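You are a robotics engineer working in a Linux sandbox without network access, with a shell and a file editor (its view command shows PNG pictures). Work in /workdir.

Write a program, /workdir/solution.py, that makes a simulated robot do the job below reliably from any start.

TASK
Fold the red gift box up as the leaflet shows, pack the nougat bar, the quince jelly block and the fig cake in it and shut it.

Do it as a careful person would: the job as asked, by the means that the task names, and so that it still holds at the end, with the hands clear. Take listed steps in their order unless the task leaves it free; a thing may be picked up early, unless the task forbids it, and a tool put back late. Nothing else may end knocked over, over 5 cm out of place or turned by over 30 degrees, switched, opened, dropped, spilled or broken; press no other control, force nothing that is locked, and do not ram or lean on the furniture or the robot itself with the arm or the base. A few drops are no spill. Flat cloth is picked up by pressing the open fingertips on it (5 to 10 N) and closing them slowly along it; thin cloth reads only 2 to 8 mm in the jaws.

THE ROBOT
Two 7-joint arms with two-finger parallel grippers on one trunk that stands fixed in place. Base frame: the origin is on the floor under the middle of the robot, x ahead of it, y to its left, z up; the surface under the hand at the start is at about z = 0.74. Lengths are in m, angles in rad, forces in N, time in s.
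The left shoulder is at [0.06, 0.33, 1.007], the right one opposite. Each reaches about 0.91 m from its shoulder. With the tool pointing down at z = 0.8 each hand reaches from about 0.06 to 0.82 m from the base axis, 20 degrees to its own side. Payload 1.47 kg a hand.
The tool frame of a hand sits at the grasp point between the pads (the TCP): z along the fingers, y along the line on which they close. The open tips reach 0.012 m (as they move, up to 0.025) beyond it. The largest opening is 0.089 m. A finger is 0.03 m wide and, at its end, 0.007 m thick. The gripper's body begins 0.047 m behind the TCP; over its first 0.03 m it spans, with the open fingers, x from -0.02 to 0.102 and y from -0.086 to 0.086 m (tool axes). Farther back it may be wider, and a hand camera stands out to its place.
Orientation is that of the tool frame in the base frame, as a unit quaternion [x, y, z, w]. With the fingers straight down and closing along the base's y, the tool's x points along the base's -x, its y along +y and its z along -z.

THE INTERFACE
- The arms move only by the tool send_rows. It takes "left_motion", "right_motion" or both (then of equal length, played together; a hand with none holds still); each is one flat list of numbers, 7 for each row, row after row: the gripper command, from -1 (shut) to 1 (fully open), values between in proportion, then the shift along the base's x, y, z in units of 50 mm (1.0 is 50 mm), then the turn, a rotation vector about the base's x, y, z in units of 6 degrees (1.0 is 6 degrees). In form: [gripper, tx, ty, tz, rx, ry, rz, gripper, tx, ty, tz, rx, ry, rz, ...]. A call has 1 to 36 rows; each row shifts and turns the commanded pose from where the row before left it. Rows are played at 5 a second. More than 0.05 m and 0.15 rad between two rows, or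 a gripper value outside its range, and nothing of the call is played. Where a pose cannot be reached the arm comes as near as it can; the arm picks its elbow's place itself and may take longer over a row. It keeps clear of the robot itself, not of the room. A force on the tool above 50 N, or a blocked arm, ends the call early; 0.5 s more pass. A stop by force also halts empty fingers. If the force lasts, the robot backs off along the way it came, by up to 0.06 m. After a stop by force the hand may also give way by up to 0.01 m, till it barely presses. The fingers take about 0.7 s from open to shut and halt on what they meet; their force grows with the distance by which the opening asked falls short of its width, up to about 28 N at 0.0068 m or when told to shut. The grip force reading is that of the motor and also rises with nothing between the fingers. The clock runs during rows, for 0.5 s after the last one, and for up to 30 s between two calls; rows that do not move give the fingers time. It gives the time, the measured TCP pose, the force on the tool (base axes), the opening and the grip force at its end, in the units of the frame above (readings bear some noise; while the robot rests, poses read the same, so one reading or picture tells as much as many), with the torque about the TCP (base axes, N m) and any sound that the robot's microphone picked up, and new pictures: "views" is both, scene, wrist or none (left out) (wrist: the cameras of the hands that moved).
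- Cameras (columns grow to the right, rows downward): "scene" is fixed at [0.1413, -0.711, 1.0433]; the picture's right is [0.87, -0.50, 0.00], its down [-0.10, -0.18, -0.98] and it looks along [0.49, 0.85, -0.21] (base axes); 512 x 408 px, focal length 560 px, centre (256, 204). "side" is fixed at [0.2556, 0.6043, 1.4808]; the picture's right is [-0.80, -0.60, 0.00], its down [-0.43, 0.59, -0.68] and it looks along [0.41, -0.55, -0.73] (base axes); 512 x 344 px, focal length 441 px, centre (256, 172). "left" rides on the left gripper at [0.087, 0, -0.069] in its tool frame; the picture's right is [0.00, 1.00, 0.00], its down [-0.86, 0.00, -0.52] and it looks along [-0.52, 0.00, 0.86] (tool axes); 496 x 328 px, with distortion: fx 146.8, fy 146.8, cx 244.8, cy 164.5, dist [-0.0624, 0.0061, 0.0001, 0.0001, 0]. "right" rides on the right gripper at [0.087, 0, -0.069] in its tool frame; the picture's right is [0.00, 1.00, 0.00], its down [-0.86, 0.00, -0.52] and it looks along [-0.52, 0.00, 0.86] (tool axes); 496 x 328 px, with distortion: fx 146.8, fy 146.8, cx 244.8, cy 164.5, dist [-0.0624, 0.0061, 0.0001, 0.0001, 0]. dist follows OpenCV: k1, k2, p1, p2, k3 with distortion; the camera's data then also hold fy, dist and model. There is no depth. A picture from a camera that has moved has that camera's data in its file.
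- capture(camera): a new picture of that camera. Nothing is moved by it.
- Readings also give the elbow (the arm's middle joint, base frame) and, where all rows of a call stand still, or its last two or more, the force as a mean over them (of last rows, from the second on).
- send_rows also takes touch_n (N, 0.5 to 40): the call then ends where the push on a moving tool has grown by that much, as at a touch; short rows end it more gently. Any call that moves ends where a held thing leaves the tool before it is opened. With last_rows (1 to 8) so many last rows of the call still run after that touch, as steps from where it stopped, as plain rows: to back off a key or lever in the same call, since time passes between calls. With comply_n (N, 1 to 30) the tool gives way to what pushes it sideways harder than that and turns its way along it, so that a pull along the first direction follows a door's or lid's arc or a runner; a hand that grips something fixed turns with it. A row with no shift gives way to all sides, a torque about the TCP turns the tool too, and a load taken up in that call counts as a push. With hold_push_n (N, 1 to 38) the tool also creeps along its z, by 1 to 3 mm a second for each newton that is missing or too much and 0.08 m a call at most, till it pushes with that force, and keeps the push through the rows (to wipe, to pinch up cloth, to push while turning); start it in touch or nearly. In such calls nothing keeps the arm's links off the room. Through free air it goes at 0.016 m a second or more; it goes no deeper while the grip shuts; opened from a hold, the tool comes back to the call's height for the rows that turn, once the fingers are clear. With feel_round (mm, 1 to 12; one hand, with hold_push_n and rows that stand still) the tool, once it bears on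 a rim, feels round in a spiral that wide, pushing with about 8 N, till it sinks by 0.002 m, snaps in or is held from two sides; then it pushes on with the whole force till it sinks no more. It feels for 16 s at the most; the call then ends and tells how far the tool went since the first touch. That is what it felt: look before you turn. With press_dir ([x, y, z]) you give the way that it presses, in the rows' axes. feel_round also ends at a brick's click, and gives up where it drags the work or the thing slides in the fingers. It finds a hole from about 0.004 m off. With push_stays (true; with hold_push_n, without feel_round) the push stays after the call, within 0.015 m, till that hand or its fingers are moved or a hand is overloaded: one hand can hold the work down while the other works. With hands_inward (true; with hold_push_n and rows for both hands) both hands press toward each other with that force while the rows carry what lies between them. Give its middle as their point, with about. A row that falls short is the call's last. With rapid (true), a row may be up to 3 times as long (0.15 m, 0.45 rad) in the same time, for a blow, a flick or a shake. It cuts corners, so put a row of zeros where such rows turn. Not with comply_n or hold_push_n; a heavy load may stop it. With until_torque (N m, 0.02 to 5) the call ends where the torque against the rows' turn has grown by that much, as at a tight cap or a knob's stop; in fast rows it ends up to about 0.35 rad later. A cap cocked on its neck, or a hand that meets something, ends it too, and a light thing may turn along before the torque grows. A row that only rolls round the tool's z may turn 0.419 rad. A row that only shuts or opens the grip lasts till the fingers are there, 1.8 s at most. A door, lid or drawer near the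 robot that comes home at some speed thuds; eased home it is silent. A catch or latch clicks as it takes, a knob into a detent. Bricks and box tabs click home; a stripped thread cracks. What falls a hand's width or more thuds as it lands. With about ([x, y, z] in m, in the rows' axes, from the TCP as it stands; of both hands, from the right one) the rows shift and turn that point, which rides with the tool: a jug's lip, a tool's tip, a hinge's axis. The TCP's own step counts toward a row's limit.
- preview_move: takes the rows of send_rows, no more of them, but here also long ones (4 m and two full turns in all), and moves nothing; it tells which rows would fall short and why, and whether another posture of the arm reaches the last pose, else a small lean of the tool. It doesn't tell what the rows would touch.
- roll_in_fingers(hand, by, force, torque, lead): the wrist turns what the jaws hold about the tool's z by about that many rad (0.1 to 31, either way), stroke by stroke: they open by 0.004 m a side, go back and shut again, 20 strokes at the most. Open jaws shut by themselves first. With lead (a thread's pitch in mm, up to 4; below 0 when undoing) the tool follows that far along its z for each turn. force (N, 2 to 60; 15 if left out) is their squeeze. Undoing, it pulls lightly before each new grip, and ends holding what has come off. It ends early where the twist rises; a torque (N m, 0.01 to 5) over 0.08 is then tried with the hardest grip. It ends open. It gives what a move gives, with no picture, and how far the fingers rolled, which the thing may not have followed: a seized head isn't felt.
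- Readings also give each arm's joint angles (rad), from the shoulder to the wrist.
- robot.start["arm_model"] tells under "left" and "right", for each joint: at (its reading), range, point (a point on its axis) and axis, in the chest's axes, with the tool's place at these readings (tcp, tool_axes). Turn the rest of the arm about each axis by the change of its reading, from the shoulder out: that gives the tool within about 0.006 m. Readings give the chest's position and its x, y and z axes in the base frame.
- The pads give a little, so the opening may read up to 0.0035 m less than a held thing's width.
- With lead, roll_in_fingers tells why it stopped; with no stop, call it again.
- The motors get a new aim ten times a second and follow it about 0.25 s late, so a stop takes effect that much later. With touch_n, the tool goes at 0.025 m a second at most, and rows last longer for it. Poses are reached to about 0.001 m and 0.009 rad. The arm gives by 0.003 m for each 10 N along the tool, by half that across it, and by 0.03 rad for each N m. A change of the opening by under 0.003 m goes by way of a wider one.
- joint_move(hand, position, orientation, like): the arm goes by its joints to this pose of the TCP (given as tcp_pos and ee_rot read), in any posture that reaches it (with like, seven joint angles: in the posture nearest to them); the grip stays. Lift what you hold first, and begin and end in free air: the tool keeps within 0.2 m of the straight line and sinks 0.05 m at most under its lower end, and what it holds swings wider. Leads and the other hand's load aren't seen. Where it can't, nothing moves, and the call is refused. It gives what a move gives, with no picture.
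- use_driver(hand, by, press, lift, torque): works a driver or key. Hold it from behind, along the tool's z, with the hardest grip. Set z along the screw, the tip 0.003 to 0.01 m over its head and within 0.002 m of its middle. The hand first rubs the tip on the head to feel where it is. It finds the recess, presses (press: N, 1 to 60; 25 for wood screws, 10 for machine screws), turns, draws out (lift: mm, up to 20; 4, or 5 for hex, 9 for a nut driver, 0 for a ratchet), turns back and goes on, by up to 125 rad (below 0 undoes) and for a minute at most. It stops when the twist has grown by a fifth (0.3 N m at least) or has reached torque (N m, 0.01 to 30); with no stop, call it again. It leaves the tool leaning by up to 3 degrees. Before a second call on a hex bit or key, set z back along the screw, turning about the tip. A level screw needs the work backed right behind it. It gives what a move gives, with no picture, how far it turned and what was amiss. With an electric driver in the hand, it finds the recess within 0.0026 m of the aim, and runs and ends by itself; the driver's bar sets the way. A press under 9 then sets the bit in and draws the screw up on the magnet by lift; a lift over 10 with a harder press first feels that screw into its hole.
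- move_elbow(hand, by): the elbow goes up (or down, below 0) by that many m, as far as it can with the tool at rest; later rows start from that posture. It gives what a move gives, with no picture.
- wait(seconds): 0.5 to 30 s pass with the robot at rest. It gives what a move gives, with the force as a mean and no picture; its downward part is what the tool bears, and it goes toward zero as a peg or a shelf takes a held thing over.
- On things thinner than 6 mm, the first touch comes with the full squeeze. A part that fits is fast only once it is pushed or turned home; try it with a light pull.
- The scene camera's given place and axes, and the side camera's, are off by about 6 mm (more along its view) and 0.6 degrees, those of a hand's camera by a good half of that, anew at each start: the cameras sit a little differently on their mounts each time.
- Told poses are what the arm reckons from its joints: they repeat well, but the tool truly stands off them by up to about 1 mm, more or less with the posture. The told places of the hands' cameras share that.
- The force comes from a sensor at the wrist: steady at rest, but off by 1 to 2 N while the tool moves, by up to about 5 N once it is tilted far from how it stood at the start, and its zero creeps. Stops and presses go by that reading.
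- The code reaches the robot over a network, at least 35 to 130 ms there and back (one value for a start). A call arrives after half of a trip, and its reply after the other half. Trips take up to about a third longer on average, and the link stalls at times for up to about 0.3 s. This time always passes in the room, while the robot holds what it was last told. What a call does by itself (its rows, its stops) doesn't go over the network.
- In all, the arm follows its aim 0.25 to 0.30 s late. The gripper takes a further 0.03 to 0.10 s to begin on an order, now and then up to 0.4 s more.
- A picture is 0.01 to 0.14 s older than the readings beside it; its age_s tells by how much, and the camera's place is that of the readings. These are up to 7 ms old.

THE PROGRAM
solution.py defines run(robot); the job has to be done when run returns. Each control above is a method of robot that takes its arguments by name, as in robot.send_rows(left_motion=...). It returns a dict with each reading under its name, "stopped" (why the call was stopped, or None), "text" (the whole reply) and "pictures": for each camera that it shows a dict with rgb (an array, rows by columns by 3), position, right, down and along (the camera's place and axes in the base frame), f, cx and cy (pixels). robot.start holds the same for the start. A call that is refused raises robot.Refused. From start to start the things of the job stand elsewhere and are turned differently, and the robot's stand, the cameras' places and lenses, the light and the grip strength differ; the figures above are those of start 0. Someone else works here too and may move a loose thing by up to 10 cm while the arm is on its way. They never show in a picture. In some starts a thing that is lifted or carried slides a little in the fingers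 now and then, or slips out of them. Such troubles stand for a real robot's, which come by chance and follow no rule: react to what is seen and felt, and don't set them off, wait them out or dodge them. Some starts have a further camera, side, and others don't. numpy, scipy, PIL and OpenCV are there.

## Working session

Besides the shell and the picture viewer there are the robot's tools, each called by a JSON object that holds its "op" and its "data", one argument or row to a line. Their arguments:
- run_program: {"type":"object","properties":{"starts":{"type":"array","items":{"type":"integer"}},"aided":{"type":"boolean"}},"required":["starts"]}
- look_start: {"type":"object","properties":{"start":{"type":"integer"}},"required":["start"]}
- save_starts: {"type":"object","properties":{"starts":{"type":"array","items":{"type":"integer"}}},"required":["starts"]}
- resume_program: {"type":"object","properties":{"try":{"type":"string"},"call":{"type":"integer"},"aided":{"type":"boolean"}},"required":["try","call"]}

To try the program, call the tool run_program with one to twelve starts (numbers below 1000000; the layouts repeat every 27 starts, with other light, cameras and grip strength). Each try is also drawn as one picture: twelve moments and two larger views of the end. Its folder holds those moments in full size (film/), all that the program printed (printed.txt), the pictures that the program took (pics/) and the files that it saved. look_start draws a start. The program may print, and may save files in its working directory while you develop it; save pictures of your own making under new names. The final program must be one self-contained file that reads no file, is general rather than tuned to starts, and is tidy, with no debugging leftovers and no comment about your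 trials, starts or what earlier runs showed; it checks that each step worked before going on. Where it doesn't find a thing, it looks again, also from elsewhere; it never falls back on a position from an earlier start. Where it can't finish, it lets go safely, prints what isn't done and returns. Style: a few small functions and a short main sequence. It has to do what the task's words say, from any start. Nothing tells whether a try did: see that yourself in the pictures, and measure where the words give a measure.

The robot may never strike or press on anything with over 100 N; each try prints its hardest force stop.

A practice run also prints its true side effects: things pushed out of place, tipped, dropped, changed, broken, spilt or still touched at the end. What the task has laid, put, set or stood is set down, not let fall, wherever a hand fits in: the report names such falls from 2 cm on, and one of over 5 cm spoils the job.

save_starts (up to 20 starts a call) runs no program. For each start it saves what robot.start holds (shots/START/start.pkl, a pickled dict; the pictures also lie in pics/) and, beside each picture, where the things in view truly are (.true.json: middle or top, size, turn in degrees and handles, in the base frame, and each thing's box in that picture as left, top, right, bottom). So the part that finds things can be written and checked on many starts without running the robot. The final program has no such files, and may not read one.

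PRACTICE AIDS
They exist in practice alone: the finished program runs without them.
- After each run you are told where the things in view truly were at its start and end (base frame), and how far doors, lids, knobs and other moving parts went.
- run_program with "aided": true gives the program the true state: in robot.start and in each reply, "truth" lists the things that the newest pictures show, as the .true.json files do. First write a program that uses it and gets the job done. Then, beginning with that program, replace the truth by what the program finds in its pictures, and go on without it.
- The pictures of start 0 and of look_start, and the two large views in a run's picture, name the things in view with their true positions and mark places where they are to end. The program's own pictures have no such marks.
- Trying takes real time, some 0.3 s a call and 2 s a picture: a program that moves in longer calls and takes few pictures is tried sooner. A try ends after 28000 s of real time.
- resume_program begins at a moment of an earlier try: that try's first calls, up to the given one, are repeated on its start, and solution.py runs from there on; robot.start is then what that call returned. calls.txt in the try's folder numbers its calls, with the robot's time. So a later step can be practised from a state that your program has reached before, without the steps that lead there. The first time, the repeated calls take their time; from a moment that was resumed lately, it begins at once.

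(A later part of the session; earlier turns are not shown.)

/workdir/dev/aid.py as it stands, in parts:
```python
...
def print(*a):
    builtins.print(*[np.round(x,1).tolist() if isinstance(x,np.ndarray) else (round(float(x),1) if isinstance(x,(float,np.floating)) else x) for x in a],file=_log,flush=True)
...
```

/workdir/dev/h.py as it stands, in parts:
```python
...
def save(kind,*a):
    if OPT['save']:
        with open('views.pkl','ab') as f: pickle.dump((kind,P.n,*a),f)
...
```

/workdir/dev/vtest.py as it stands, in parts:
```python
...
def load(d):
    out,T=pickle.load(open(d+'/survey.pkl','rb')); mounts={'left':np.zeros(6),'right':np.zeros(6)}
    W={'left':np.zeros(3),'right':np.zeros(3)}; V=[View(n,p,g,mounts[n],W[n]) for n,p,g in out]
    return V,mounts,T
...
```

{"op": "run_program", "data": {
  "starts": [136,138,140,143]
}}

```text
start 136: the program ran to its end; ended at 1172 s after 576 calls; force stops 0; side effects: none; picture: runs/061_start136/film.png
truly, at the start (base frame, m): red gift box middle [0.476, 0.035, 0.741], turned 149.0 degrees; nougat bar middle [0.412, -0.255, 0.748], turned 139.0 degrees; red gift box inside top [0.474, 0.032, 0.743], turned 149.0 degrees; quince jelly block middle [0.594, -0.206, 0.748], turned 20.0 degrees; fig cake middle [0.76, 0.266, 0.748], turned 99.0 degrees; red gift box right front ear middle [0.43, 0.152, 0.741], turned to -0.0 degrees (shut 90.0, open 0.0); red gift box front wall middle [0.516, 0.101, 0.741], turned to -0.0 degrees (shut 90.0, open 0.0); red gift box right outer wall middle [0.378, 0.095, 0.741], turned to -0.0 degrees (shut 90.0, open 0.0); red gift box tuck flap middle [0.358, -0.159, 0.741], turned to -0.0 degrees (shut 90.0, open 0.0); red gift box right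 wall top middle [0.348, 0.113, 0.741], turned to -0.0 degrees (shut 90.0, open 0.0); red gift box right inner wall middle [0.319, 0.13, 0.741], turned to -0.0 degrees (shut 90.0, open 0.0); red gift box left lid wing middle [0.477, -0.146, 0.741], turned to 0.0 degrees (shut 90.0, open 0.0); red gift box lid middle [0.396, -0.097, 0.741], turned to -0.0 degrees (shut 90.0, open 0.0); cross head middle [0.525, 0.395, 0.753], turned 135.0 degrees; red gift box left back ear middle [0.522, -0.082, 0.741], turned to 0.0 degrees (shut 90.0, open 0.0); red gift box right back ear middle [0.351, 0.022, 0.741], turned to 0.0 degrees (shut 90.0, open 0.0)
truly, at the end (base frame, m): red gift box middle [0.453, 0.081, 0.741], turned -89.0 degrees; nougat bar middle [0.439, 0.081, 0.751], turned 92.0 degrees; quince jelly block middle [0.477, 0.041, 0.751], turned -89.0 degrees; fig cake middle [0.477, 0.116, 0.751], turned 92.0 degrees; red gift box right wall top middle [0.455, 0.0, 0.804], turned to 94.2 degrees (shut 90.0, open 0.0); red gift box right lid wing middle [0.458, 0.008, 0.779], turned to 89.0 degrees (shut 90.0, open 0.0); red gift box right outer wall middle [0.455, -0.003, 0.773], turned to 89.6 degrees (shut 90.0, open 0.0); red gift box right front ear middle [0.426, 0.0, 0.773], turned to 89.4 degrees (shut 90.0, open 0.0); red gift box right inner wall middle [0.455, 0.004, 0.773], turned to 85.2 degrees (shut 90.0, open 0.0); red gift box right back ear middle [0.481, 0.001, 0.771], turned to 89.4 degrees (shut 90.0, open 0.0); red gift box lid middle [0.454, 0.081, 0.802], turned to 92.1 degrees (shut 90.0, open 0.0); red gift box tuck flap middle [0.41, 0.08, 0.772], turned to 87.3 degrees (shut 90.0, open 0.0); red gift box front wall middle [0.404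, 0.079, 0.773], turned to 85.5 degrees (shut 90.0, open 0.0); red gift box back wall middle [0.499, 0.082, 0.773], turned to 90.8 degrees (shut 90.0, open 0.0); red gift box left wall top middle [0.452, 0.161, 0.804], turned to 94.2 degrees (shut 90.0, open 0.0); red gift box left lid wing middle [0.454, 0.153, 0.779], turned to 89.0 degrees (shut 90.0, open 0.0)
truly, parts that move: red gift box right front ear turns from 90 (shut) to 0 (open) degrees: -0 at the start, -14.4 to 163.3 on the way, 89.4 at the end; red gift box front wall turns from 90 (shut) to 0 (open) degrees: -0 at the start, -0 to 141.9 on the way, 85.5 at the end; red gift box right outer wall turns from 90 (shut) to 0 (open) degrees: -0 at the start, -0.1 to 90.7 on the way, 89.6 at the end; red gift box tuck flap turns from 90 (shut) to 0 (open) degrees: -0 at the start, -0 to 123.6 on the way, 87.3 at the end; red gift box right wall top turns from 90 (shut) to 0 (open) degrees: -0 at the start, -0 to 97.9 on the way, 94.2 at the end; red gift box right inner wall turns from 90 (shut) to 0 (open) degrees: -0 at the start, -0 to 111 on the way, 85.2 at the end; red gift box left lid wing turns from 90 (shut) to 0 (open) degrees: 0 at the start, 0 to 148.3 on the way, 89 at the end; red gift box lid turns from 90 (shut) to 0 (open) degrees: -0 at the start, -0.4 to 92.1 on the way, 92.1 at the end
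Not done yet: sliding the box into reach.
Done: sliding the blank into reach.
Done: folding the long walls.
Done: folding the sides.
Done: packing the sweets.
Done: folding the flaps of the lid.
Done: shutting the lid.

start 138: the program ran to its end; ended at 1066 s after 513 calls; force stops 0; side effects: none; picture: runs/061_start138/film.png
truly, at the start (base frame, m): red gift box middle [0.597, -0.048, 0.741], turned -81.0 degrees; nougat bar middle [0.559, -0.391, 0.748], turned -146.0 degrees; red gift box inside top [0.6, -0.047, 0.743], turned -81.0 degrees; quince jelly block middle [0.747, -0.208, 0.748], turned -108.0 degrees; fig cake middle [0.668, 0.186, 0.748], turned 45.0 degrees; red gift box left front ear middle [0.505, 0.039, 0.741], turned to -0.0 degrees (shut 90.0, open 0.0); red gift box right front ear middle [0.537, -0.159, 0.741], turned to -0.0 degrees (shut 90.0, open 0.0); red gift box left inner wall middle [0.567, 0.134, 0.741], turned to -0.0 degrees (shut 90.0, open 0.0); red gift box left wall top middle [0.573, 0.1, 0.741], turned to -0.0 degrees (shut 90.0, open 0.0); red gift box left outer wall middle [0.578, 0.066, 0.741], turned to -0.0 degrees (shut 90.0, open 0.0); red gift box front wall middle [0.52, -0.06, 0.741], turned to 0.0 degrees (shut 90.0, open 0.0); red gift box right inner wall middle [0.626, -0.229, 0.741], turned to -0.0 degrees (shut 90.0, open 0.0); red gift box right wall top middle [0.62, -0.196, 0.741], turned to -0.0 degrees (shut 90.0, open 0.0); red gift box right outer wall middle [0.615, -0.161, 0.741], turned to -0.0 degrees (shut 90.0, open 0.0); cross head middle [0.575, 0.295, 0.753], turned 135.0 degrees; red gift box left back ear middle [0.656, 0.063, 0.741], turned to 0.0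 degrees (shut 90.0, open 0.0)
truly, at the end (base frame, m): red gift box middle [0.455, -0.064, 0.741], turned -89.0 degrees; nougat bar middle [0.44, -0.065, 0.751], turned 91.0 degrees; red gift box inside top [0.459, -0.064, 0.743], turned -89.0 degrees; quince jelly block middle [0.479, -0.101, 0.751], turned -89.0 degrees; fig cake middle [0.478, -0.028, 0.751], turned 92.0 degrees; red gift box left wall top middle [0.453, 0.016, 0.804], turned to 94.3 degrees (shut 90.0, open 0.0); red gift box left lid wing middle [0.456, 0.008, 0.779], turned to 89.0 degrees (shut 90.0, open 0.0); red gift box left outer wall middle [0.453, 0.019, 0.773], turned to 89.6 degrees (shut 90.0, open 0.0); red gift box left front ear middle [0.424, 0.015, 0.773], turned to 89.4 degrees (shut 90.0, open 0.0); red gift box left inner wall middle [0.453, 0.012, 0.773], turned to 85.0 degrees (shut 90.0, open 0.0); red gift box left back ear middle [0.479, 0.016, 0.771], turned to 89.4 degrees (shut 90.0, open 0.0); red gift box lid middle [0.455, -0.064, 0.802], turned to 92.2 degrees (shut 90.0, open 0.0); red gift box tuck flap middle [0.411, -0.065, 0.772], turned to 87.3 degrees (shut 90.0, open 0.0); red gift box front wall middle [0.405, -0.065, 0.773], turned to 85.1 degrees (shut 90.0, open 0.0); red gift box back wall middle [0.501, -0.064, 0.773], turned to 90.8 degrees (shut 90.0, open 0.0); red gift box right wall top middle [0.456, -0.145, 0.804], turned to 94.1 degrees (shut 90.0, open 0.0)
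truly, parts that move: red gift box left front ear turns from 90 (shut) to 0 (open) degrees: -0 at the start, -17 to 165.1 on the way, 89.4 at the end; red gift box right front ear turns from 90 (shut) to 0 (open) degrees: -0 at the start, -17 to 161.5 on the way, 89.4 at the end; red gift box left inner wall turns from 90 (shut) to 0 (open) degrees: -0 at the start, -0 to 111.2 on the way, 85 at the end; red gift box left wall top turns from 90 (shut) to 0 (open) degrees: -0 at the start, -0 to 98 on the way, 94.3 at the end; red gift box left outer wall turns from 90 (shut) to 0 (open) degrees: -0 at the start, -0.1 to 90.7 on the way, 89.6 at the end; red gift box front wall turns from 90 (shut) to 0 (open) degrees: 0 at the start, 0 to 142.7 on the way, 85.1 at the end; red gift box right inner wall turns from 90 (shut) to 0 (open) degrees: -0 at the start, -0 to 110.1 on the way, 85.2 at the end; red gift box right wall top turns from 90 (shut) to 0 (open) degrees: -0 at the start, -0.3 to 97.8 on the way, 94.1 at the end
Done: sliding the blank into reach.
Done: folding the long walls.
Done: folding the sides.
Done: packing the sweets.
Done: folding the flaps of the lid.
Done: shutting the lid.

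start 140: the program ran to its end; ended at 1223 s after 590 calls; force stops 0; side effects: none; picture: runs/061_start140/film.png
truly, at the start (base frame, m): red gift box middle [0.457, -0.037, 0.741], turned -57.0 degrees; nougat bar middle [0.583, -0.383, 0.748], turned -39.0 degrees; red gift box inside top [0.46, -0.034, 0.743], turned -57.0 degrees; quince jelly block middle [0.671, -0.192, 0.748], turned -177.0 degrees; fig cake middle [0.724, 0.127, 0.748], turned -179.0 degrees; red gift box left outer wall middle [0.394, 0.06, 0.741], turned to -0.0 degrees (shut 90.0, open 0.0); red gift box left wall top middle [0.375, 0.089, 0.741], turned to -0.0 degrees (shut 90.0, open 0.0); red gift box left inner wall middle [0.356, 0.117, 0.741], turned to -0.0 degrees (shut 90.0, open 0.0); red gift box left back ear middle [0.466, 0.089, 0.741], turned to 0.0 degrees (shut 90.0, open 0.0); red gift box left front ear middle [0.338, 0.005, 0.741], turned to -0.0 degrees (shut 90.0, open 0.0); long peg middle [0.569, -0.55, 0.798], turned 90.0 degrees; short peg middle [0.521, -0.55, 0.778], turned 90.0 degrees; red gift box front wall middle [0.392, -0.079, 0.741], turned to 0.0 degrees (shut 90.0, open 0.0); red gift box back wall middle [0.522, 0.006, 0.741], turned to -0.0 degrees (shut 90.0, open 0.0); long peg middle [0.569, -0.586, 0.798], turned 90.0 degrees; red gift box left lid wing middle [0.533, 0.127, 0.741], turned to 0.0 degrees (shut 90.0, open 0.0)
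truly, at the end (base frame, m): red gift box middle [0.449, -0.068, 0.741], turned -90.0 degrees; nougat bar middle [0.436, -0.068, 0.751], turned -89.0 degrees; red gift box inside top [0.453, -0.068, 0.743], turned -90.0 degrees; quince jelly block middle [0.472, -0.109, 0.751], turned 93.0 degrees; fig cake middle [0.471, -0.031, 0.751], turned 92.0 degrees; red gift box left wall top middle [0.449, 0.013, 0.804], turned to 94.2 degrees (shut 90.0, open 0.0); red gift box left lid wing middle [0.452, 0.005, 0.779], turned to 89.0 degrees (shut 90.0, open 0.0); red gift box left outer wall middle [0.449, 0.016, 0.773], turned to 89.6 degrees (shut 90.0, open 0.0); red gift box left inner wall middle [0.449, 0.009, 0.773], turned to 85.1 degrees (shut 90.0, open 0.0); red gift box left front ear middle [0.421, 0.012, 0.772], turned to 89.4 degrees (shut 90.0, open 0.0); red gift box left back ear middle [0.475, 0.013, 0.771], turned to 89.4 degrees (shut 90.0, open 0.0); red gift box lid middle [0.45, -0.068, 0.802], turned to 92.6 degrees (shut 90.0, open 0.0); red gift box tuck flap middle [0.406, -0.068, 0.772], turned to 86.8 degrees (shut 90.0, open 0.0); red gift box front wall middle [0.401, -0.068, 0.773], turned to 87.0 degrees (shut 90.0, open 0.0); red gift box back wall middle [0.496, -0.067, 0.773], turned to 90.3 degrees (shut 90.0, open 0.0); red gift box right wall top middle [0.45, -0.148, 0.804], turned to 94.1 degrees (shut 90.0, open 0.0)
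truly, parts that move: red gift box left outer wall turns from 90 (shut) to 0 (open) degrees: -0 at the start, -0.1 to 90.8 on the way, 89.6 at the end; red gift box left wall top turns from 90 (shut) to 0 (open) degrees: -0 at the start, -0 to 97 on the way, 94.2 at the end; red gift box left inner wall turns from 90 (shut) to 0 (open) degrees: -0 at the start, -0 to 110.6 on the way, 85.1 at the end; red gift box left back ear turns from 90 (shut) to 0 (open) degrees: 0 at the start, -22.1 to 158.8 on the way, 89.4 at the end; red gift box left front ear turns from 90 (shut) to 0 (open) degrees: -0 at the start, -14.7 to 163.8 on the way, 89.4 at the end; red gift box front wall turns from 90 (shut) to 0 (open) degrees: 0 at the start, 0 to 142 on the way, 87 at the end; red gift box back wall turns from 90 (shut) to 0 (open) degrees: -0 at the start, -0 to 145.8 on the way, 90.3 at the end; red gift box left lid wing turns from 90 (shut) to 0 (open) degrees: 0 at the start, -18.1 to 147.7 on the way, 89 at the end
Done: sliding the blank into reach.
Done: folding the long walls.
Done: folding the sides.
Not done yet: packing the nougat bar.
Not done yet: packing the nougat bar.
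Done: packing the sweets.
Done: folding the flaps of the lid.
Done: shutting the lid.

start 143: the program ran to its end; ended at 1147 s after 552 calls; force stops 0; side effects: none; picture: runs/061_start143/film.png
truly, at the start (base frame, m): red gift box middle [0.547, -0.036, 0.741], turned -103.0 degrees; nougat bar middle [0.717, -0.233, 0.748], turned -88.0 degrees; red gift box inside top [0.551, -0.037, 0.743], turned -103.0 degrees; quince jelly block middle [0.633, -0.243, 0.748], turned -100.0 degrees; fig cake middle [0.667, 0.204, 0.748], turned 86.0 degrees; short peg middle [0.521, -0.594, 0.778], turned 90.0 degrees; red gift box left front ear middle [0.495, 0.078, 0.741], turned to -0.0 degrees (shut 90.0, open 0.0); short peg middle [0.521, -0.558, 0.778], turned 90.0 degrees; rail screw middle [0.521, -0.634, 0.762], turned 90.0 degrees; short peg middle [0.521, -0.522, 0.778], turned 90.0 degrees; long peg middle [0.569, -0.594, 0.798], turned 90.0 degrees; red gift box left wall top middle [0.581, 0.11, 0.741], turned to -0.0 degrees (shut 90.0, open 0.0); red gift box left inner wall middle [0.588, 0.143, 0.741], turned to -0.0 degrees (shut 90.0, open 0.0); long peg middle [0.569, -0.558, 0.798], turned 90.0 degrees; red gift box left outer wall middle [0.573, 0.076, 0.741], turned to -0.0 degrees (shut 90.0, open 0.0); short peg middle [0.521, -0.486, 0.778], turned 90.0 degrees
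truly, at the end (base frame, m): red gift box middle [0.457, 0.072, 0.741], turned -90.0 degrees; nougat bar middle [0.443, 0.069, 0.751], turned 90.0 degrees; red gift box inside top [0.461, 0.072, 0.743], turned -90.0 degrees; quince jelly block middle [0.482, 0.037, 0.751], turned 89.0 degrees; fig cake middle [0.481, 0.108, 0.751], turned 90.0 degrees; red gift box right wall top middle [0.457, -0.008, 0.804], turned to 94.3 degrees (shut 90.0, open 0.0); red gift box right lid wing middle [0.459, -0.001, 0.779], turned to 89.0 degrees (shut 90.0, open 0.0); red gift box right outer wall middle [0.457, -0.012, 0.773], turned to 89.6 degrees (shut 90.0, open 0.0); red gift box right front ear middle [0.427, -0.008, 0.773], turned to 89.3 degrees (shut 90.0, open 0.0); red gift box right inner wall middle [0.457, -0.005, 0.773], turned to 85.1 degrees (shut 90.0, open 0.0); red gift box right back ear middle [0.483, -0.008, 0.771], turned to 89.4 degrees (shut 90.0, open 0.0); red gift box lid middle [0.458, 0.072, 0.802], turned to 92.2 degrees (shut 90.0, open 0.0); red gift box tuck flap middle [0.413, 0.072, 0.772], turned to 87.2 degrees (shut 90.0, open 0.0); red gift box front wall middle [0.408, 0.072, 0.773], turned to 84.6 degrees (shut 90.0, open 0.0); red gift box back wall middle [0.503, 0.072, 0.773], turned to 90.7 degrees (shut 90.0, open 0.0); red gift box left wall top middle [0.457, 0.152, 0.804], turned to 94.7 degrees (shut 90.0, open 0.0)
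truly, parts that move: red gift box left front ear turns from 90 (shut) to 0 (open) degrees: -0 at the start, -13.9 to 163.3 on the way, 89.4 at the end; red gift box left wall top turns from 90 (shut) to 0 (open) degrees: -0 at the start, -0.1 to 96.8 on the way, 94.7 at the end; red gift box left inner wall turns from 90 (shut) to 0 (open) degrees: -0 at the start, -0 to 100.8 on the way, 84.6 at the end; red gift box left outer wall turns from 90 (shut) to 0 (open) degrees: -0 at the start, -0.1 to 90.9 on the way, 89.6 at the end; red gift box right inner wall turns from 90 (shut) to 0 (open) degrees: -0 at the start, -0 to 109.3 on the way, 85.1 at the end; red gift box right wall top turns from 90 (shut) to 0 (open) degrees: -0 at the start, -0 to 97.6 on the way, 94.3 at the end; red gift box right outer wall turns from 90 (shut) to 0 (open) degrees: -0 at the start, -0.1 to 90.9 on the way, 89.6 at the end; red gift box right back ear turns from 90 (shut) to 0 (open) degrees: 0 at the start, -22 to 160.9 on the way, 89.4 at the end
Done: sliding the blank into reach.
Done: folding the long walls.
Done: folding the sides.
Done: packing the sweets.
Done: folding the flaps of the lid.
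Done: shutting the lid.
```

```bash
cd /workdir; cmp solution.py dev/bak/sol061.py && echo same; ls runs | tail -6
python3 - <<'E'
from PIL import Image
ims=[Image.open(f'/workdir/runs/061_start{s}/film.png') for s in (136,138,140,143)]
print([i.size for i in ims])
out=Image.new('RGB',(1280,4*300))
for k,im in enumerate(ims):
    out.paste(im.crop((0,600,1280,im.size[1])).resize((914,300)),(0,300*k))
    out.paste(im.crop((960,200,1280,400)).resize((366,229)),(914,300*k))
out.save('/workdir/view/a.png')
E
```

```text
same
060_start119
060_start121
061_start136
061_start138
061_start140
061_start143
[(1280, 1000), (1280, 1000), (1280, 1000), (1280, 1000)]
```

View /workdir/view/a.png

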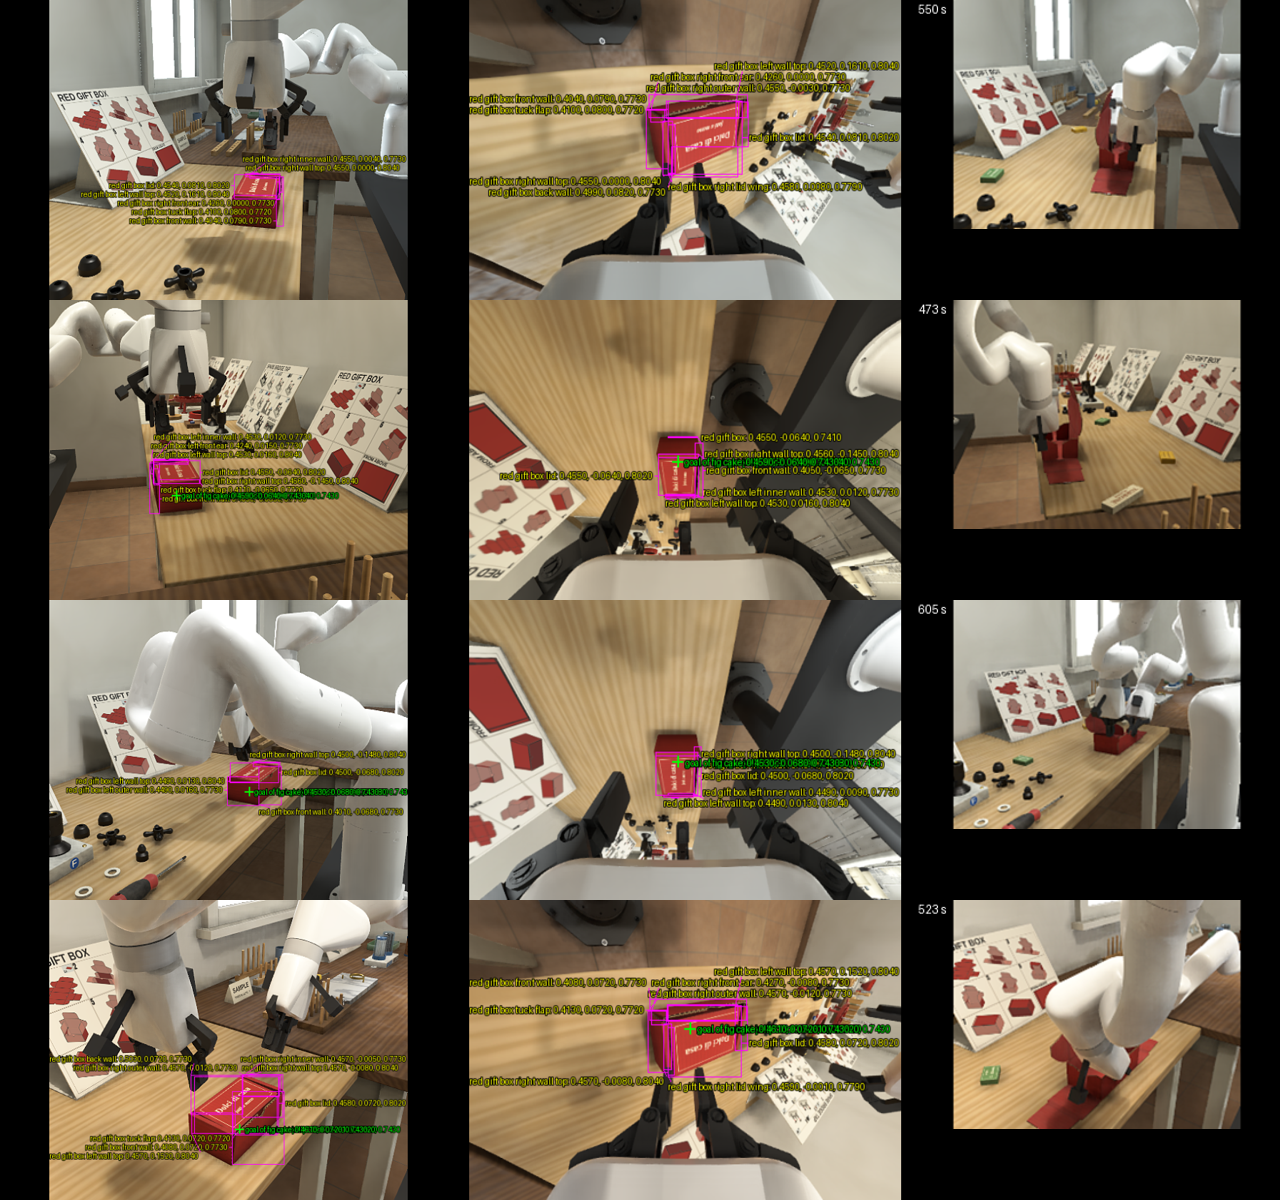

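{"op": "run_program", "data": {
  "starts": [142,144,149,150]
}}

```text
start 142: the program ran to its end; ended at 1094 s after 510 calls; force stops 0; side effects: none; picture: runs/062_start142/film.png
truly, at the start (base frame, m): red gift box middle [0.448, 0.03, 0.741], turned -84.0 degrees; nougat bar middle [0.678, -0.22, 0.748], turned 126.0 degrees; red gift box inside top [0.452, 0.03, 0.743], turned -84.0 degrees; quince jelly block middle [0.475, -0.24, 0.748], turned -42.0 degrees; fig cake middle [0.691, 0.286, 0.748], turned 125.0 degrees; red gift box left outer wall middle [0.435, 0.144, 0.741], turned to -0.0 degrees (shut 90.0, open 0.0); red gift box left wall top middle [0.431, 0.179, 0.741], turned to -0.0 degrees (shut 90.0, open 0.0); red gift box left inner wall middle [0.428, 0.213, 0.741], turned to -0.0 degrees (shut 90.0, open 0.0); red gift box left back ear middle [0.513, 0.138, 0.741], turned to 0.0 degrees (shut 90.0, open 0.0); red gift box left front ear middle [0.361, 0.121, 0.741], turned to -0.0 degrees (shut 90.0, open 0.0); red gift box back wall middle [0.525, 0.038, 0.741], turned to -0.0 degrees (shut 90.0, open 0.0); red gift box front wall middle [0.37, 0.021, 0.741], turned to 0.0 degrees (shut 90.0, open 0.0); red gift box left lid wing middle [0.59, 0.141, 0.741], turned to 0.0 degrees (shut 90.0, open 0.0); red gift box lid middle [0.601, 0.047, 0.741], turned to -0.0 degrees (shut 90.0, open 0.0); red gift box right inner wall middle [0.468, -0.153, 0.741], turned to -0.0 degrees (shut 90.0, open 0.0); red gift box right wall top middle [0.464, -0.119, 0.741], turned to -0.0 degrees (shut 90.0, open 0.0)
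truly, at the end (base frame, m): red gift box middle [0.448, 0.077, 0.741], turned -92.0 degrees; nougat bar middle [0.435, 0.074, 0.751], turned -92.0 degrees; red gift box inside top [0.452, 0.077, 0.743], turned -92.0 degrees; quince jelly block middle [0.472, 0.04, 0.751], turned 88.0 degrees; fig cake middle [0.473, 0.112, 0.751], turned 89.0 degrees; red gift box right wall top middle [0.445, -0.003, 0.804], turned to 94.3 degrees (shut 90.0, open 0.0); red gift box right lid wing middle [0.448, 0.005, 0.779], turned to 89.0 degrees (shut 90.0, open 0.0); red gift box right outer wall middle [0.444, -0.006, 0.773], turned to 89.6 degrees (shut 90.0, open 0.0); red gift box right front ear middle [0.417, -0.002, 0.773], turned to 89.4 degrees (shut 90.0, open 0.0); red gift box right inner wall middle [0.445, 0.001, 0.773], turned to 85.1 degrees (shut 90.0, open 0.0); red gift box right back ear middle [0.47, -0.004, 0.771], turned to 89.4 degrees (shut 90.0, open 0.0); red gift box lid middle [0.449, 0.077, 0.802], turned to 92.1 degrees (shut 90.0, open 0.0); red gift box tuck flap middle [0.404, 0.079, 0.772], turned to 87.3 degrees (shut 90.0, open 0.0); red gift box front wall middle [0.4, 0.079, 0.773], turned to 86.6 degrees (shut 90.0, open 0.0); red gift box back wall middle [0.494, 0.075, 0.773], turned to 90.8 degrees (shut 90.0, open 0.0); red gift box left wall top middle [0.451, 0.157, 0.804], turned to 94.6 degrees (shut 90.0, open 0.0)
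truly, parts that move: red gift box left outer wall turns from 90 (shut) to 0 (open) degrees: -0 at the start, -0.1 to 90.7 on the way, 89.6 at the end; red gift box left wall top turns from 90 (shut) to 0 (open) degrees: -0 at the start, -0 to 96.6 on the way, 94.6 at the end; red gift box left inner wall turns from 90 (shut) to 0 (open) degrees: -0 at the start, -0 to 109.6 on the way, 84.8 at the end; red gift box left back ear turns from 90 (shut) to 0 (open) degrees: 0 at the start, -19.8 to 159.5 on the way, 89.4 at the end; red gift box left front ear turns from 90 (shut) to 0 (open) degrees: -0 at the start, -24.4 to 160 on the way, 89.4 at the end; red gift box back wall turns from 90 (shut) to 0 (open) degrees: -0 at the start, -0 to 144.9 on the way, 90.8 at the end; red gift box front wall turns from 90 (shut) to 0 (open) degrees: 0 at the start, 0 to 145.2 on the way, 86.6 at the end; red gift box left lid wing turns from 90 (shut) to 0 (open) degrees: 0 at the start, 0 to 149.4 on the way, 89.2 at the end
Done: sliding the blank into reach.
Done: folding the long walls.
Done: folding the sides.
Done: packing the sweets.
Done: folding the flaps of the lid.
Done: shutting the lid.

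start 144: the program ran to its end; ended at 1165 s after 575 calls; force stops 0; side effects: none; picture: runs/062_start144/film.png
truly, at the start (base frame, m): red gift box middle [0.486, 0.082, 0.741], turned -84.0 degrees; nougat bar middle [0.393, -0.123, 0.748], turned 56.0 degrees; red gift box inside top [0.49, 0.082, 0.743], turned -84.0 degrees; quince jelly block middle [0.729, -0.169, 0.748], turned -45.0 degrees; fig cake middle [0.668, 0.328, 0.748], turned -143.0 degrees; red gift box left inner wall middle [0.466, 0.264, 0.741], turned to -0.0 degrees (shut 90.0, open 0.0); red gift box left wall top middle [0.47, 0.231, 0.741], turned to -0.0 degrees (shut 90.0, open 0.0); red gift box left outer wall middle [0.473, 0.196, 0.741], turned to -0.0 degrees (shut 90.0, open 0.0); red gift box left front ear middle [0.399, 0.173, 0.741], turned to -0.0 degrees (shut 90.0, open 0.0); red gift box left back ear middle [0.551, 0.189, 0.741], turned to 0.0 degrees (shut 90.0, open 0.0); cross head middle [0.525, 0.445, 0.753], turned 135.0 degrees; red gift box left lid wing middle [0.628, 0.193, 0.741], turned to 0.0 degrees (shut 90.0, open 0.0); red gift box right front ear middle [0.421, -0.026, 0.741], turned to -0.0 degrees (shut 90.0, open 0.0); red gift box front wall middle [0.409, 0.073, 0.741], turned to 0.0 degrees (shut 90.0, open 0.0); red gift box back wall middle [0.564, 0.09, 0.741], turned to -0.0 degrees (shut 90.0, open 0.0); red gift box right wall top middle [0.502, -0.067, 0.741], turned to -0.0 degrees (shut 90.0, open 0.0)
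truly, at the end (base frame, m): red gift box middle [0.447, 0.087, 0.741], turned -90.0 degrees; nougat bar middle [0.433, 0.087, 0.751], turned -89.0 degrees; red gift box inside top [0.451, 0.087, 0.743], turned -90.0 degrees; quince jelly block middle [0.469, 0.053, 0.751], turned -88.0 degrees; fig cake middle [0.467, 0.123, 0.751], turned 92.0 degrees; red gift box right wall top middle [0.448, 0.006, 0.804], turned to 94.3 degrees (shut 90.0, open 0.0); red gift box right lid wing middle [0.45, 0.014, 0.779], turned to 89.0 degrees (shut 90.0, open 0.0); red gift box right outer wall middle [0.448, 0.003, 0.773], turned to 89.6 degrees (shut 90.0, open 0.0); red gift box right inner wall middle [0.448, 0.01, 0.773], turned to 85.0 degrees (shut 90.0, open 0.0); red gift box right front ear middle [0.419, 0.006, 0.773], turned to 89.4 degrees (shut 90.0, open 0.0); red gift box right back ear middle [0.473, 0.007, 0.771], turned to 89.4 degrees (shut 90.0, open 0.0); red gift box lid middle [0.447, 0.087, 0.802], turned to 92.0 degrees (shut 90.0, open 0.0); red gift box tuck flap middle [0.403, 0.086, 0.772], turned to 87.5 degrees (shut 90.0, open 0.0); red gift box front wall middle [0.398, 0.086, 0.773], turned to 86.0 degrees (shut 90.0, open 0.0); red gift box back wall middle [0.493, 0.087, 0.773], turned to 91.0 degrees (shut 90.0, open 0.0); red gift box left wall top middle [0.446, 0.167, 0.804], turned to 94.3 degrees (shut 90.0, open 0.0)
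truly, parts that move: red gift box left inner wall turns from 90 (shut) to 0 (open) degrees: -0 at the start, -0.1 to 110.4 on the way, 85 at the end; red gift box left wall top turns from 90 (shut) to 0 (open) degrees: -0 at the start, -0.1 to 94.5 on the way, 94.3 at the end; red gift box left outer wall turns from 90 (shut) to 0 (open) degrees: -0 at the start, -0.1 to 91 on the way, 89.6 at the end; red gift box left front ear turns from 90 (shut) to 0 (open) degrees: -0 at the start, -11.5 to 164.9 on the way, 89.4 at the end; red gift box left back ear turns from 90 (shut) to 0 (open) degrees: 0 at the start, -16.6 to 163.7 on the way, 89.4 at the end; red gift box left lid wing turns from 90 (shut) to 0 (open) degrees: 0 at the start, 0 to 148.8 on the way, 89 at the end; red gift box right front ear turns from 90 (shut) to 0 (open) degrees: -0 at the start, -11.5 to 163.7 on the way, 89.4 at the end; red gift box front wall turns from 90 (shut) to 0 (open) degrees: 0 at the start, 0 to 140.5 on the way, 86 at the end
Done: sliding the blank into reach.
Done: folding the long walls.
Done: folding the sides.
Not done yet: packing the nougat bar.
Not done yet: packing the nougat bar.
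Done: packing the sweets.
Done: folding the flaps of the lid.
Done: shutting the lid.

start 149: the program ran to its end; ended at 235 s after 147 calls; force stops 1, the hardest at 50 N; side effects: none; picture: runs/062_start149/film.png
truly, at the start (base frame, m): red gift box middle [0.452, -0.033, 0.741], turned -106.0 degrees; nougat bar middle [0.457, -0.281, 0.748], turned 173.0 degrees; red gift box inside top [0.455, -0.034, 0.743], turned -106.0 degrees; quince jelly block middle [0.647, -0.242, 0.748], turned 34.0 degrees; fig cake middle [0.561, 0.255, 0.748], turned -20.0 degrees; long peg middle [0.569, -0.45, 0.798], turned 90.0 degrees; long peg middle [0.569, -0.486, 0.798], turned 90.0 degrees; short peg middle [0.521, -0.45, 0.778], turned 90.0 degrees; red gift box right lid wing middle [0.573, -0.166, 0.741], turned to 0.0 degrees (shut 90.0, open 0.0); short peg middle [0.521, -0.486, 0.778], turned 90.0 degrees; red gift box right back ear middle [0.497, -0.15, 0.741], turned to 0.0 degrees (shut 90.0, open 0.0); long peg middle [0.569, -0.522, 0.798], turned 90.0 degrees; red gift box left inner wall middle [0.502, 0.144, 0.741], turned to -0.0 degrees (shut 90.0, open 0.0); red gift box left wall top middle [0.493, 0.111, 0.741], turned to -0.0 degrees (shut 90.0, open 0.0); red gift box left front ear middle [0.406, 0.085, 0.741], turned to -0.0 degrees (shut 90.0, open 0.0); red gift box left outer wall middle [0.483, 0.078, 0.741], turned to -0.0 degrees (shut 90.0, open 0.0)
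truly, at the end (base frame, m): red gift box middle [0.532, 0.063, 0.742], turned -92.0 degrees; nougat bar middle [0.578, -0.346, 0.748], turned 180.0 degrees; red gift box inside top [0.536, 0.063, 0.743], turned -92.0 degrees; quince jelly block middle [0.647, -0.242, 0.748], turned 34.0 degrees; fig cake middle [0.608, 0.271, 0.748], turned 1.0 degrees; red gift box front wall middle [0.454, 0.065, 0.742], turned to 0.3 degrees (shut 90.0, open 0.0); red gift box left outer wall middle [0.535, 0.178, 0.742], turned to 0.0 degrees (shut 90.0, open 0.0); red gift box right front ear middle [0.453, -0.035, 0.742], turned to 0.2 degrees (shut 90.0, open 0.0); red gift box left wall top middle [0.536, 0.213, 0.742], turned to 0.0 degrees (shut 90.0, open 0.0); red gift box left front ear middle [0.458, 0.165, 0.742], turned to 0.1 degrees (shut 90.0, open 0.0); red gift box right outer wall middle [0.529, -0.052, 0.742], turned to 0.2 degrees (shut 90.0, open 0.0); red gift box left inner wall middle [0.537, 0.247, 0.742], turned to -0.0 degrees (shut 90.0, open 0.0); red gift box back wall middle [0.61, 0.061, 0.742], turned to 0.0 degrees (shut 90.0, open 0.0); red gift box left back ear middle [0.611, 0.161, 0.742], turned to 0.1 degrees (shut 90.0, open 0.0); red gift box right wall top middle [0.528, -0.087, 0.742], turned to 0.0 degrees (shut 90.0, open 0.0); red gift box right back ear middle [0.606, -0.039, 0.742], turned to 0.3 degrees (shut 90.0, open 0.0)
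truly, parts that move: red gift box right lid wing turns from 90 (shut) to 0 (open) degrees: 0 at the start, 0 to 0 on the way, 0 at the end; red gift box right back ear turns from 90 (shut) to 0 (open) degrees: 0 at the start, 0 to 0.3 on the way, 0.3 at the end; red gift box left inner wall turns from 90 (shut) to 0 (open) degrees: -0 at the start, -0 to -0 on the way, -0 at the end; red gift box left wall top turns from 90 (shut) to 0 (open) degrees: -0 at the start, -0 to -0 on the way, 0 at the end; red gift box left front ear turns from 90 (shut) to 0 (open) degrees: -0 at the start, -0 to 0.1 on the way, 0.1 at the end; red gift box left outer wall turns from 90 (shut) to 0 (open) degrees: -0 at the start, -0 to 0.1 on the way, 0 at the end; red gift box back wall turns from 90 (shut) to 0 (open) degrees: -0 at the start, -0 to 1.3 on the way, 0 at the end; red gift box right outer wall turns from 90 (shut) to 0 (open) degrees: -0 at the start, -0 to 0.2 on the way, 0.2 at the end
Done: sliding the blank into reach.
Not done yet: lifting the front wall.
Not done yet: lifting the front wall.
Not done yet: lifting the front wall.
Not done yet: lifting the front wall.
Gave up at lifting the front wall. Not done: folding the long walls, folding the sides, packing the sweets, folding the flaps of the lid, shutting the lid.

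start 150: the program ran to its end; ended at 1060 s after 508 calls; force stops 0; side effects: none; picture: runs/062_start150/film.png
truly, at the start (base frame, m): red gift box middle [0.582, -0.081, 0.741], turned -60.0 degrees; nougat bar middle [0.617, -0.358, 0.748], turned -79.0 degrees; red gift box inside top [0.585, -0.079, 0.743], turned -60.0 degrees; quince jelly block middle [0.819, -0.262, 0.748], turned 80.0 degrees; fig cake middle [0.634, 0.234, 0.748], turned -45.0 degrees; red gift box left inner wall middle [0.49, 0.078, 0.741], turned to -0.0 degrees (shut 90.0, open 0.0); red gift box left wall top middle [0.507, 0.049, 0.741], turned to -0.0 degrees (shut 90.0, open 0.0); red gift box left outer wall middle [0.524, 0.019, 0.741], turned to -0.0 degrees (shut 90.0, open 0.0); red gift box left front ear middle [0.466, -0.032, 0.741], turned to -0.0 degrees (shut 90.0, open 0.0); red gift box left back ear middle [0.598, 0.044, 0.741], turned to 0.0 degrees (shut 90.0, open 0.0); red gift box front wall middle [0.514, -0.12, 0.741], turned to 0.0 degrees (shut 90.0, open 0.0); red gift box left lid wing middle [0.668, 0.077, 0.741], turned to 0.0 degrees (shut 90.0, open 0.0); red gift box right front ear middle [0.565, -0.206, 0.741], turned to -0.0 degrees (shut 90.0, open 0.0); red gift box back wall middle [0.649, -0.043, 0.741], turned to -0.0 degrees (shut 90.0, open 0.0); cross head middle [0.575, 0.345, 0.753], turned 135.0 degrees; red gift box right outer wall middle [0.639, -0.181, 0.741], turned to -0.0 degrees (shut 90.0, open 0.0)
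truly, at the end (base frame, m): red gift box middle [0.458, -0.069, 0.741], turned -91.0 degrees; nougat bar middle [0.443, -0.069, 0.751], turned 88.0 degrees; red gift box inside top [0.462, -0.069, 0.743], turned -91.0 degrees; quince jelly block middle [0.482, -0.107, 0.751], turned 88.0 degrees; fig cake middle [0.482, -0.033, 0.751], turned -89.0 degrees; red gift box left wall top middle [0.459, 0.012, 0.804], turned to 94.6 degrees (shut 90.0, open 0.0); red gift box left lid wing middle [0.461, 0.004, 0.779], turned to 89.0 degrees (shut 90.0, open 0.0); red gift box left outer wall middle [0.459, 0.015, 0.773], turned to 89.6 degrees (shut 90.0, open 0.0); red gift box left inner wall middle [0.459, 0.008, 0.773], turned to 84.7 degrees (shut 90.0, open 0.0); red gift box left front ear middle [0.432, 0.012, 0.772], turned to 89.4 degrees (shut 90.0, open 0.0); red gift box left back ear middle [0.485, 0.011, 0.771], turned to 89.4 degrees (shut 90.0, open 0.0); red gift box lid middle [0.458, -0.069, 0.802], turned to 92.0 degrees (shut 90.0, open 0.0); red gift box tuck flap middle [0.414, -0.068, 0.772], turned to 87.6 degrees (shut 90.0, open 0.0); red gift box front wall middle [0.411, -0.068, 0.773], turned to 89.1 degrees (shut 90.0, open 0.0); red gift box back wall middle [0.504, -0.069, 0.773], turned to 91.0 degrees (shut 90.0, open 0.0); red gift box right wall top middle [0.457, -0.149, 0.804], turned to 94.0 degrees (shut 90.0, open 0.0)
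truly, parts that move: red gift box left inner wall turns from 90 (shut) to 0 (open) degrees: -0 at the start, -0 to 110.3 on the way, 84.7 at the end; red gift box left wall top turns from 90 (shut) to 0 (open) degrees: -0 at the start, -0 to 94.7 on the way, 94.6 at the end; red gift box left outer wall turns from 90 (shut) to 0 (open) degrees: -0 at the start, -0.1 to 91.2 on the way, 89.6 at the end; red gift box left front ear turns from 90 (shut) to 0 (open) degrees: -0 at the start, -24.3 to 164.6 on the way, 89.4 at the end; red gift box left back ear turns from 90 (shut) to 0 (open) degrees: 0 at the start, -17.3 to 160.1 on the way, 89.4 at the end; red gift box front wall turns from 90 (shut) to 0 (open) degrees: 0 at the start, 0 to 145.5 on the way, 89.1 at the end; red gift box left lid wing turns from 90 (shut) to 0 (open) degrees: 0 at the start, -18.6 to 148.2 on the way, 89 at the end; red gift box right front ear turns from 90 (shut) to 0 (open) degrees: -0 at the start, -25.1 to 160.9 on the way, 89.4 at the end
Done: sliding the blank into reach.
Done: folding the long walls.
Done: folding the sides.
Done: packing the sweets.
Done: folding the flaps of the lid.
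Done: shutting the lid.
```

```bash
cd /workdir; sed -n '40,150p' runs/062_start149/calls.txt | awk '{printf "%s:%s:%s ", $1,$2,substr($4,1,4) substr($0,index($0,$4)+length($4))}'; ls runs/062_start149/pics | grep png | tr '\n' ' '
```

```text
40:61.9:send 41:61.9:capt 42:63.3:send 43:64.1:send 44:64.1:capt 45:65.3:send 46:67.3:send 47:68.7:send 48:69.9:send 49:71.1:send 50:72.3:send 51:73.4:send 52:75.1:send 53:76.2:send 54:78.0:send 55:79.6:send 56:80.7:send 57:82.4:send 58:85.0:join 59:86.5:send 60:89.1:join 61:92.0:send 62:92.1:capt 63:92.2:capt 64:94.2:send 65:96.1:send 66:98.3:send 67:103.8:send 68:105.8:send 69:105.9:capt 70:105.9:capt 71:107.2:send 72:108.0:send 73:109.3:send 74:111.0:send 75:115.8:join 76:117.5:send 77:118.3:send 78:121.1:send 79:121.8:send 80:123.7:send 81:125.0:send 82:126.6:send 83:128.6:send 84:128.6:capt 85:131.7:send 86:132.5:send 87:134.7:send 88:135.5:send 89:136.8:send 90:138.2:send 91:139.8:send 92:141.3:send 93:142.9:send 94:145.1:send 95:146.6:send 96:148.7:send 97:148.8:capt 98:151.9:send 99:152.7:send 100:154.8:send 101:156.3:send 102:157.0:send 103:158.1:send 104:159.7:send 105:161.3:send 106:162.8:send 107:167.4:send 108:168.9:send 109:170.7:send 110:170.8:capt 111:173.3:send 112:174.2:send 113:176.1:send 114:176.8:send 115:179.0:send 116:180.3:send 117:181.9:send 118:183.5:send 119:185.1:send 120:189.8:send 121:191.4:send 122:193.3:send 123:193.4:capt 124:195.9:send 125:197.9:send 126:198.7:send 127:201.7:send 128:203.1:send 129:204.7:send 130:206.3:send 131:207.8:send 132:212.8:send 133:214.4:send 134:216.4:send 135:216.4:capt 136:218.9:send 137:219.7:send 138:221.6:send 139:222.4:send 140:225.3:send 141:226.9:send 142:228.8:send 143:228.8:capt 144:230.5:send 145:231.3:send 146:232.9:send 147:235.0:send 000_left.png 000_right.png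 000_scene.png 000_side.png 005_left.png 006_right.png 008_left.png 009_right.png 012_left.png 013_right.png 015_left.png 016_right.png 024_right.png 027_right.png 050_left.png 053_left.png 076_left.png 077_right.png 085_left.png 086_right.png 103_left.png 119_left.png 134_left.png 149_left.png 163_left.png 172_left.png 
```

View /workdir/runs/062_start149/film.png

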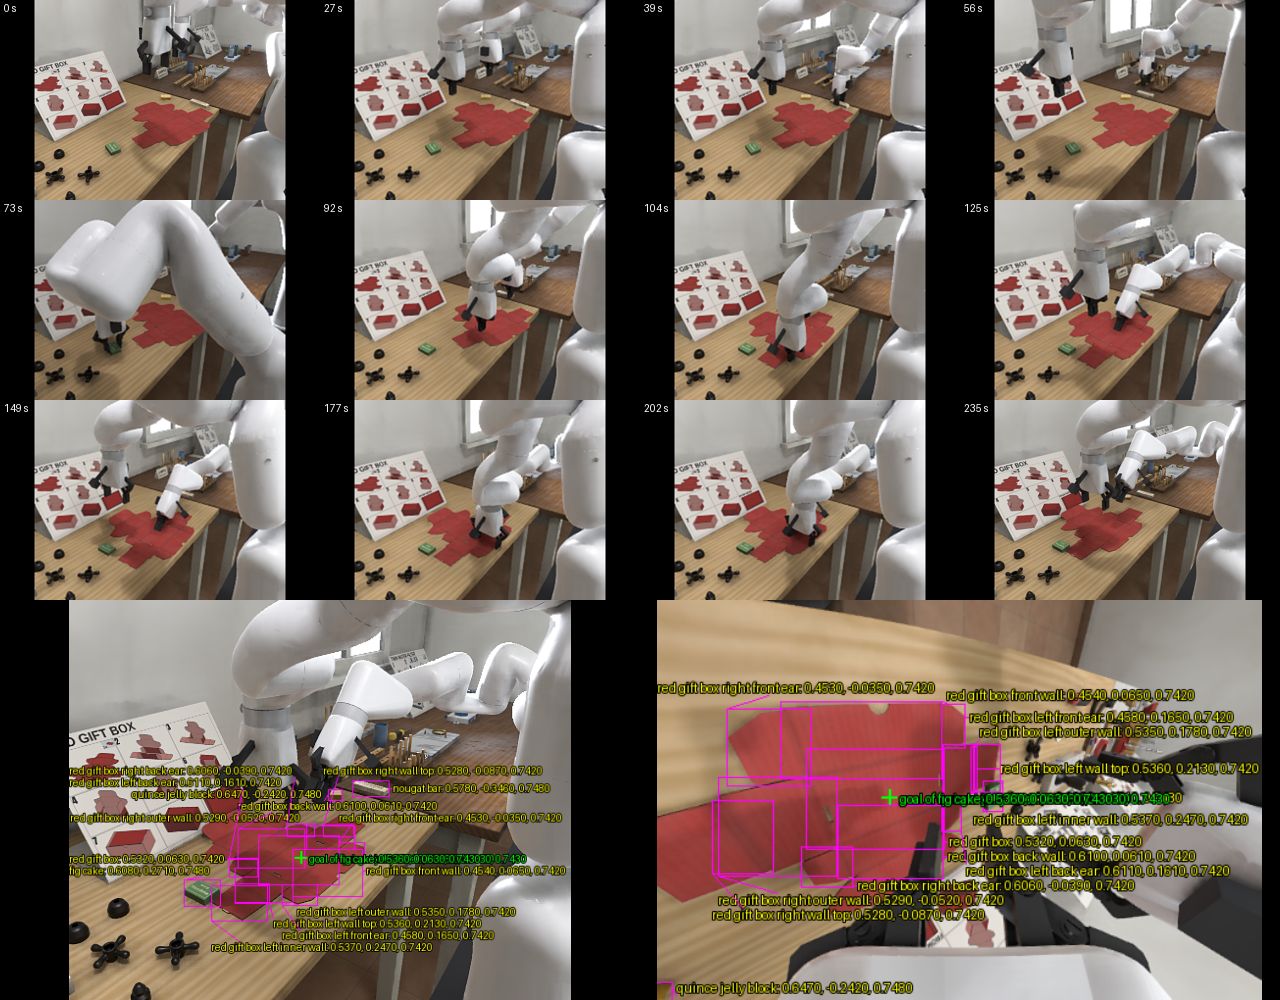

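```bash
cd /workdir; python3 - <<'E'
from PIL import Image
import json
fs=['103_left','119_left','134_left','149_left','163_left','172_left']
out=Image.new('RGB',(744*2,492*3))
for k,f in enumerate(fs):
    out.paste(Image.open(f'runs/062_start149/pics/{f}.png').resize((744,492),Image.LANCZOS),(744*(k%2),492*(k//2)))
    print(f,json.load(open(f'runs/062_start149/pics/{f}.json'))['position'])
out.save('view/a.png')
E
```

```text
103_left [0.5273, 0.2746, 1.0139]
119_left [0.598, 0.265, 0.9928]
134_left [0.444, 0.264, 0.9938]
149_left [0.4688, 0.2648, 0.9933]
163_left [0.49, 0.2648, 0.9935]
172_left [0.511, 0.2637, 0.994]
```

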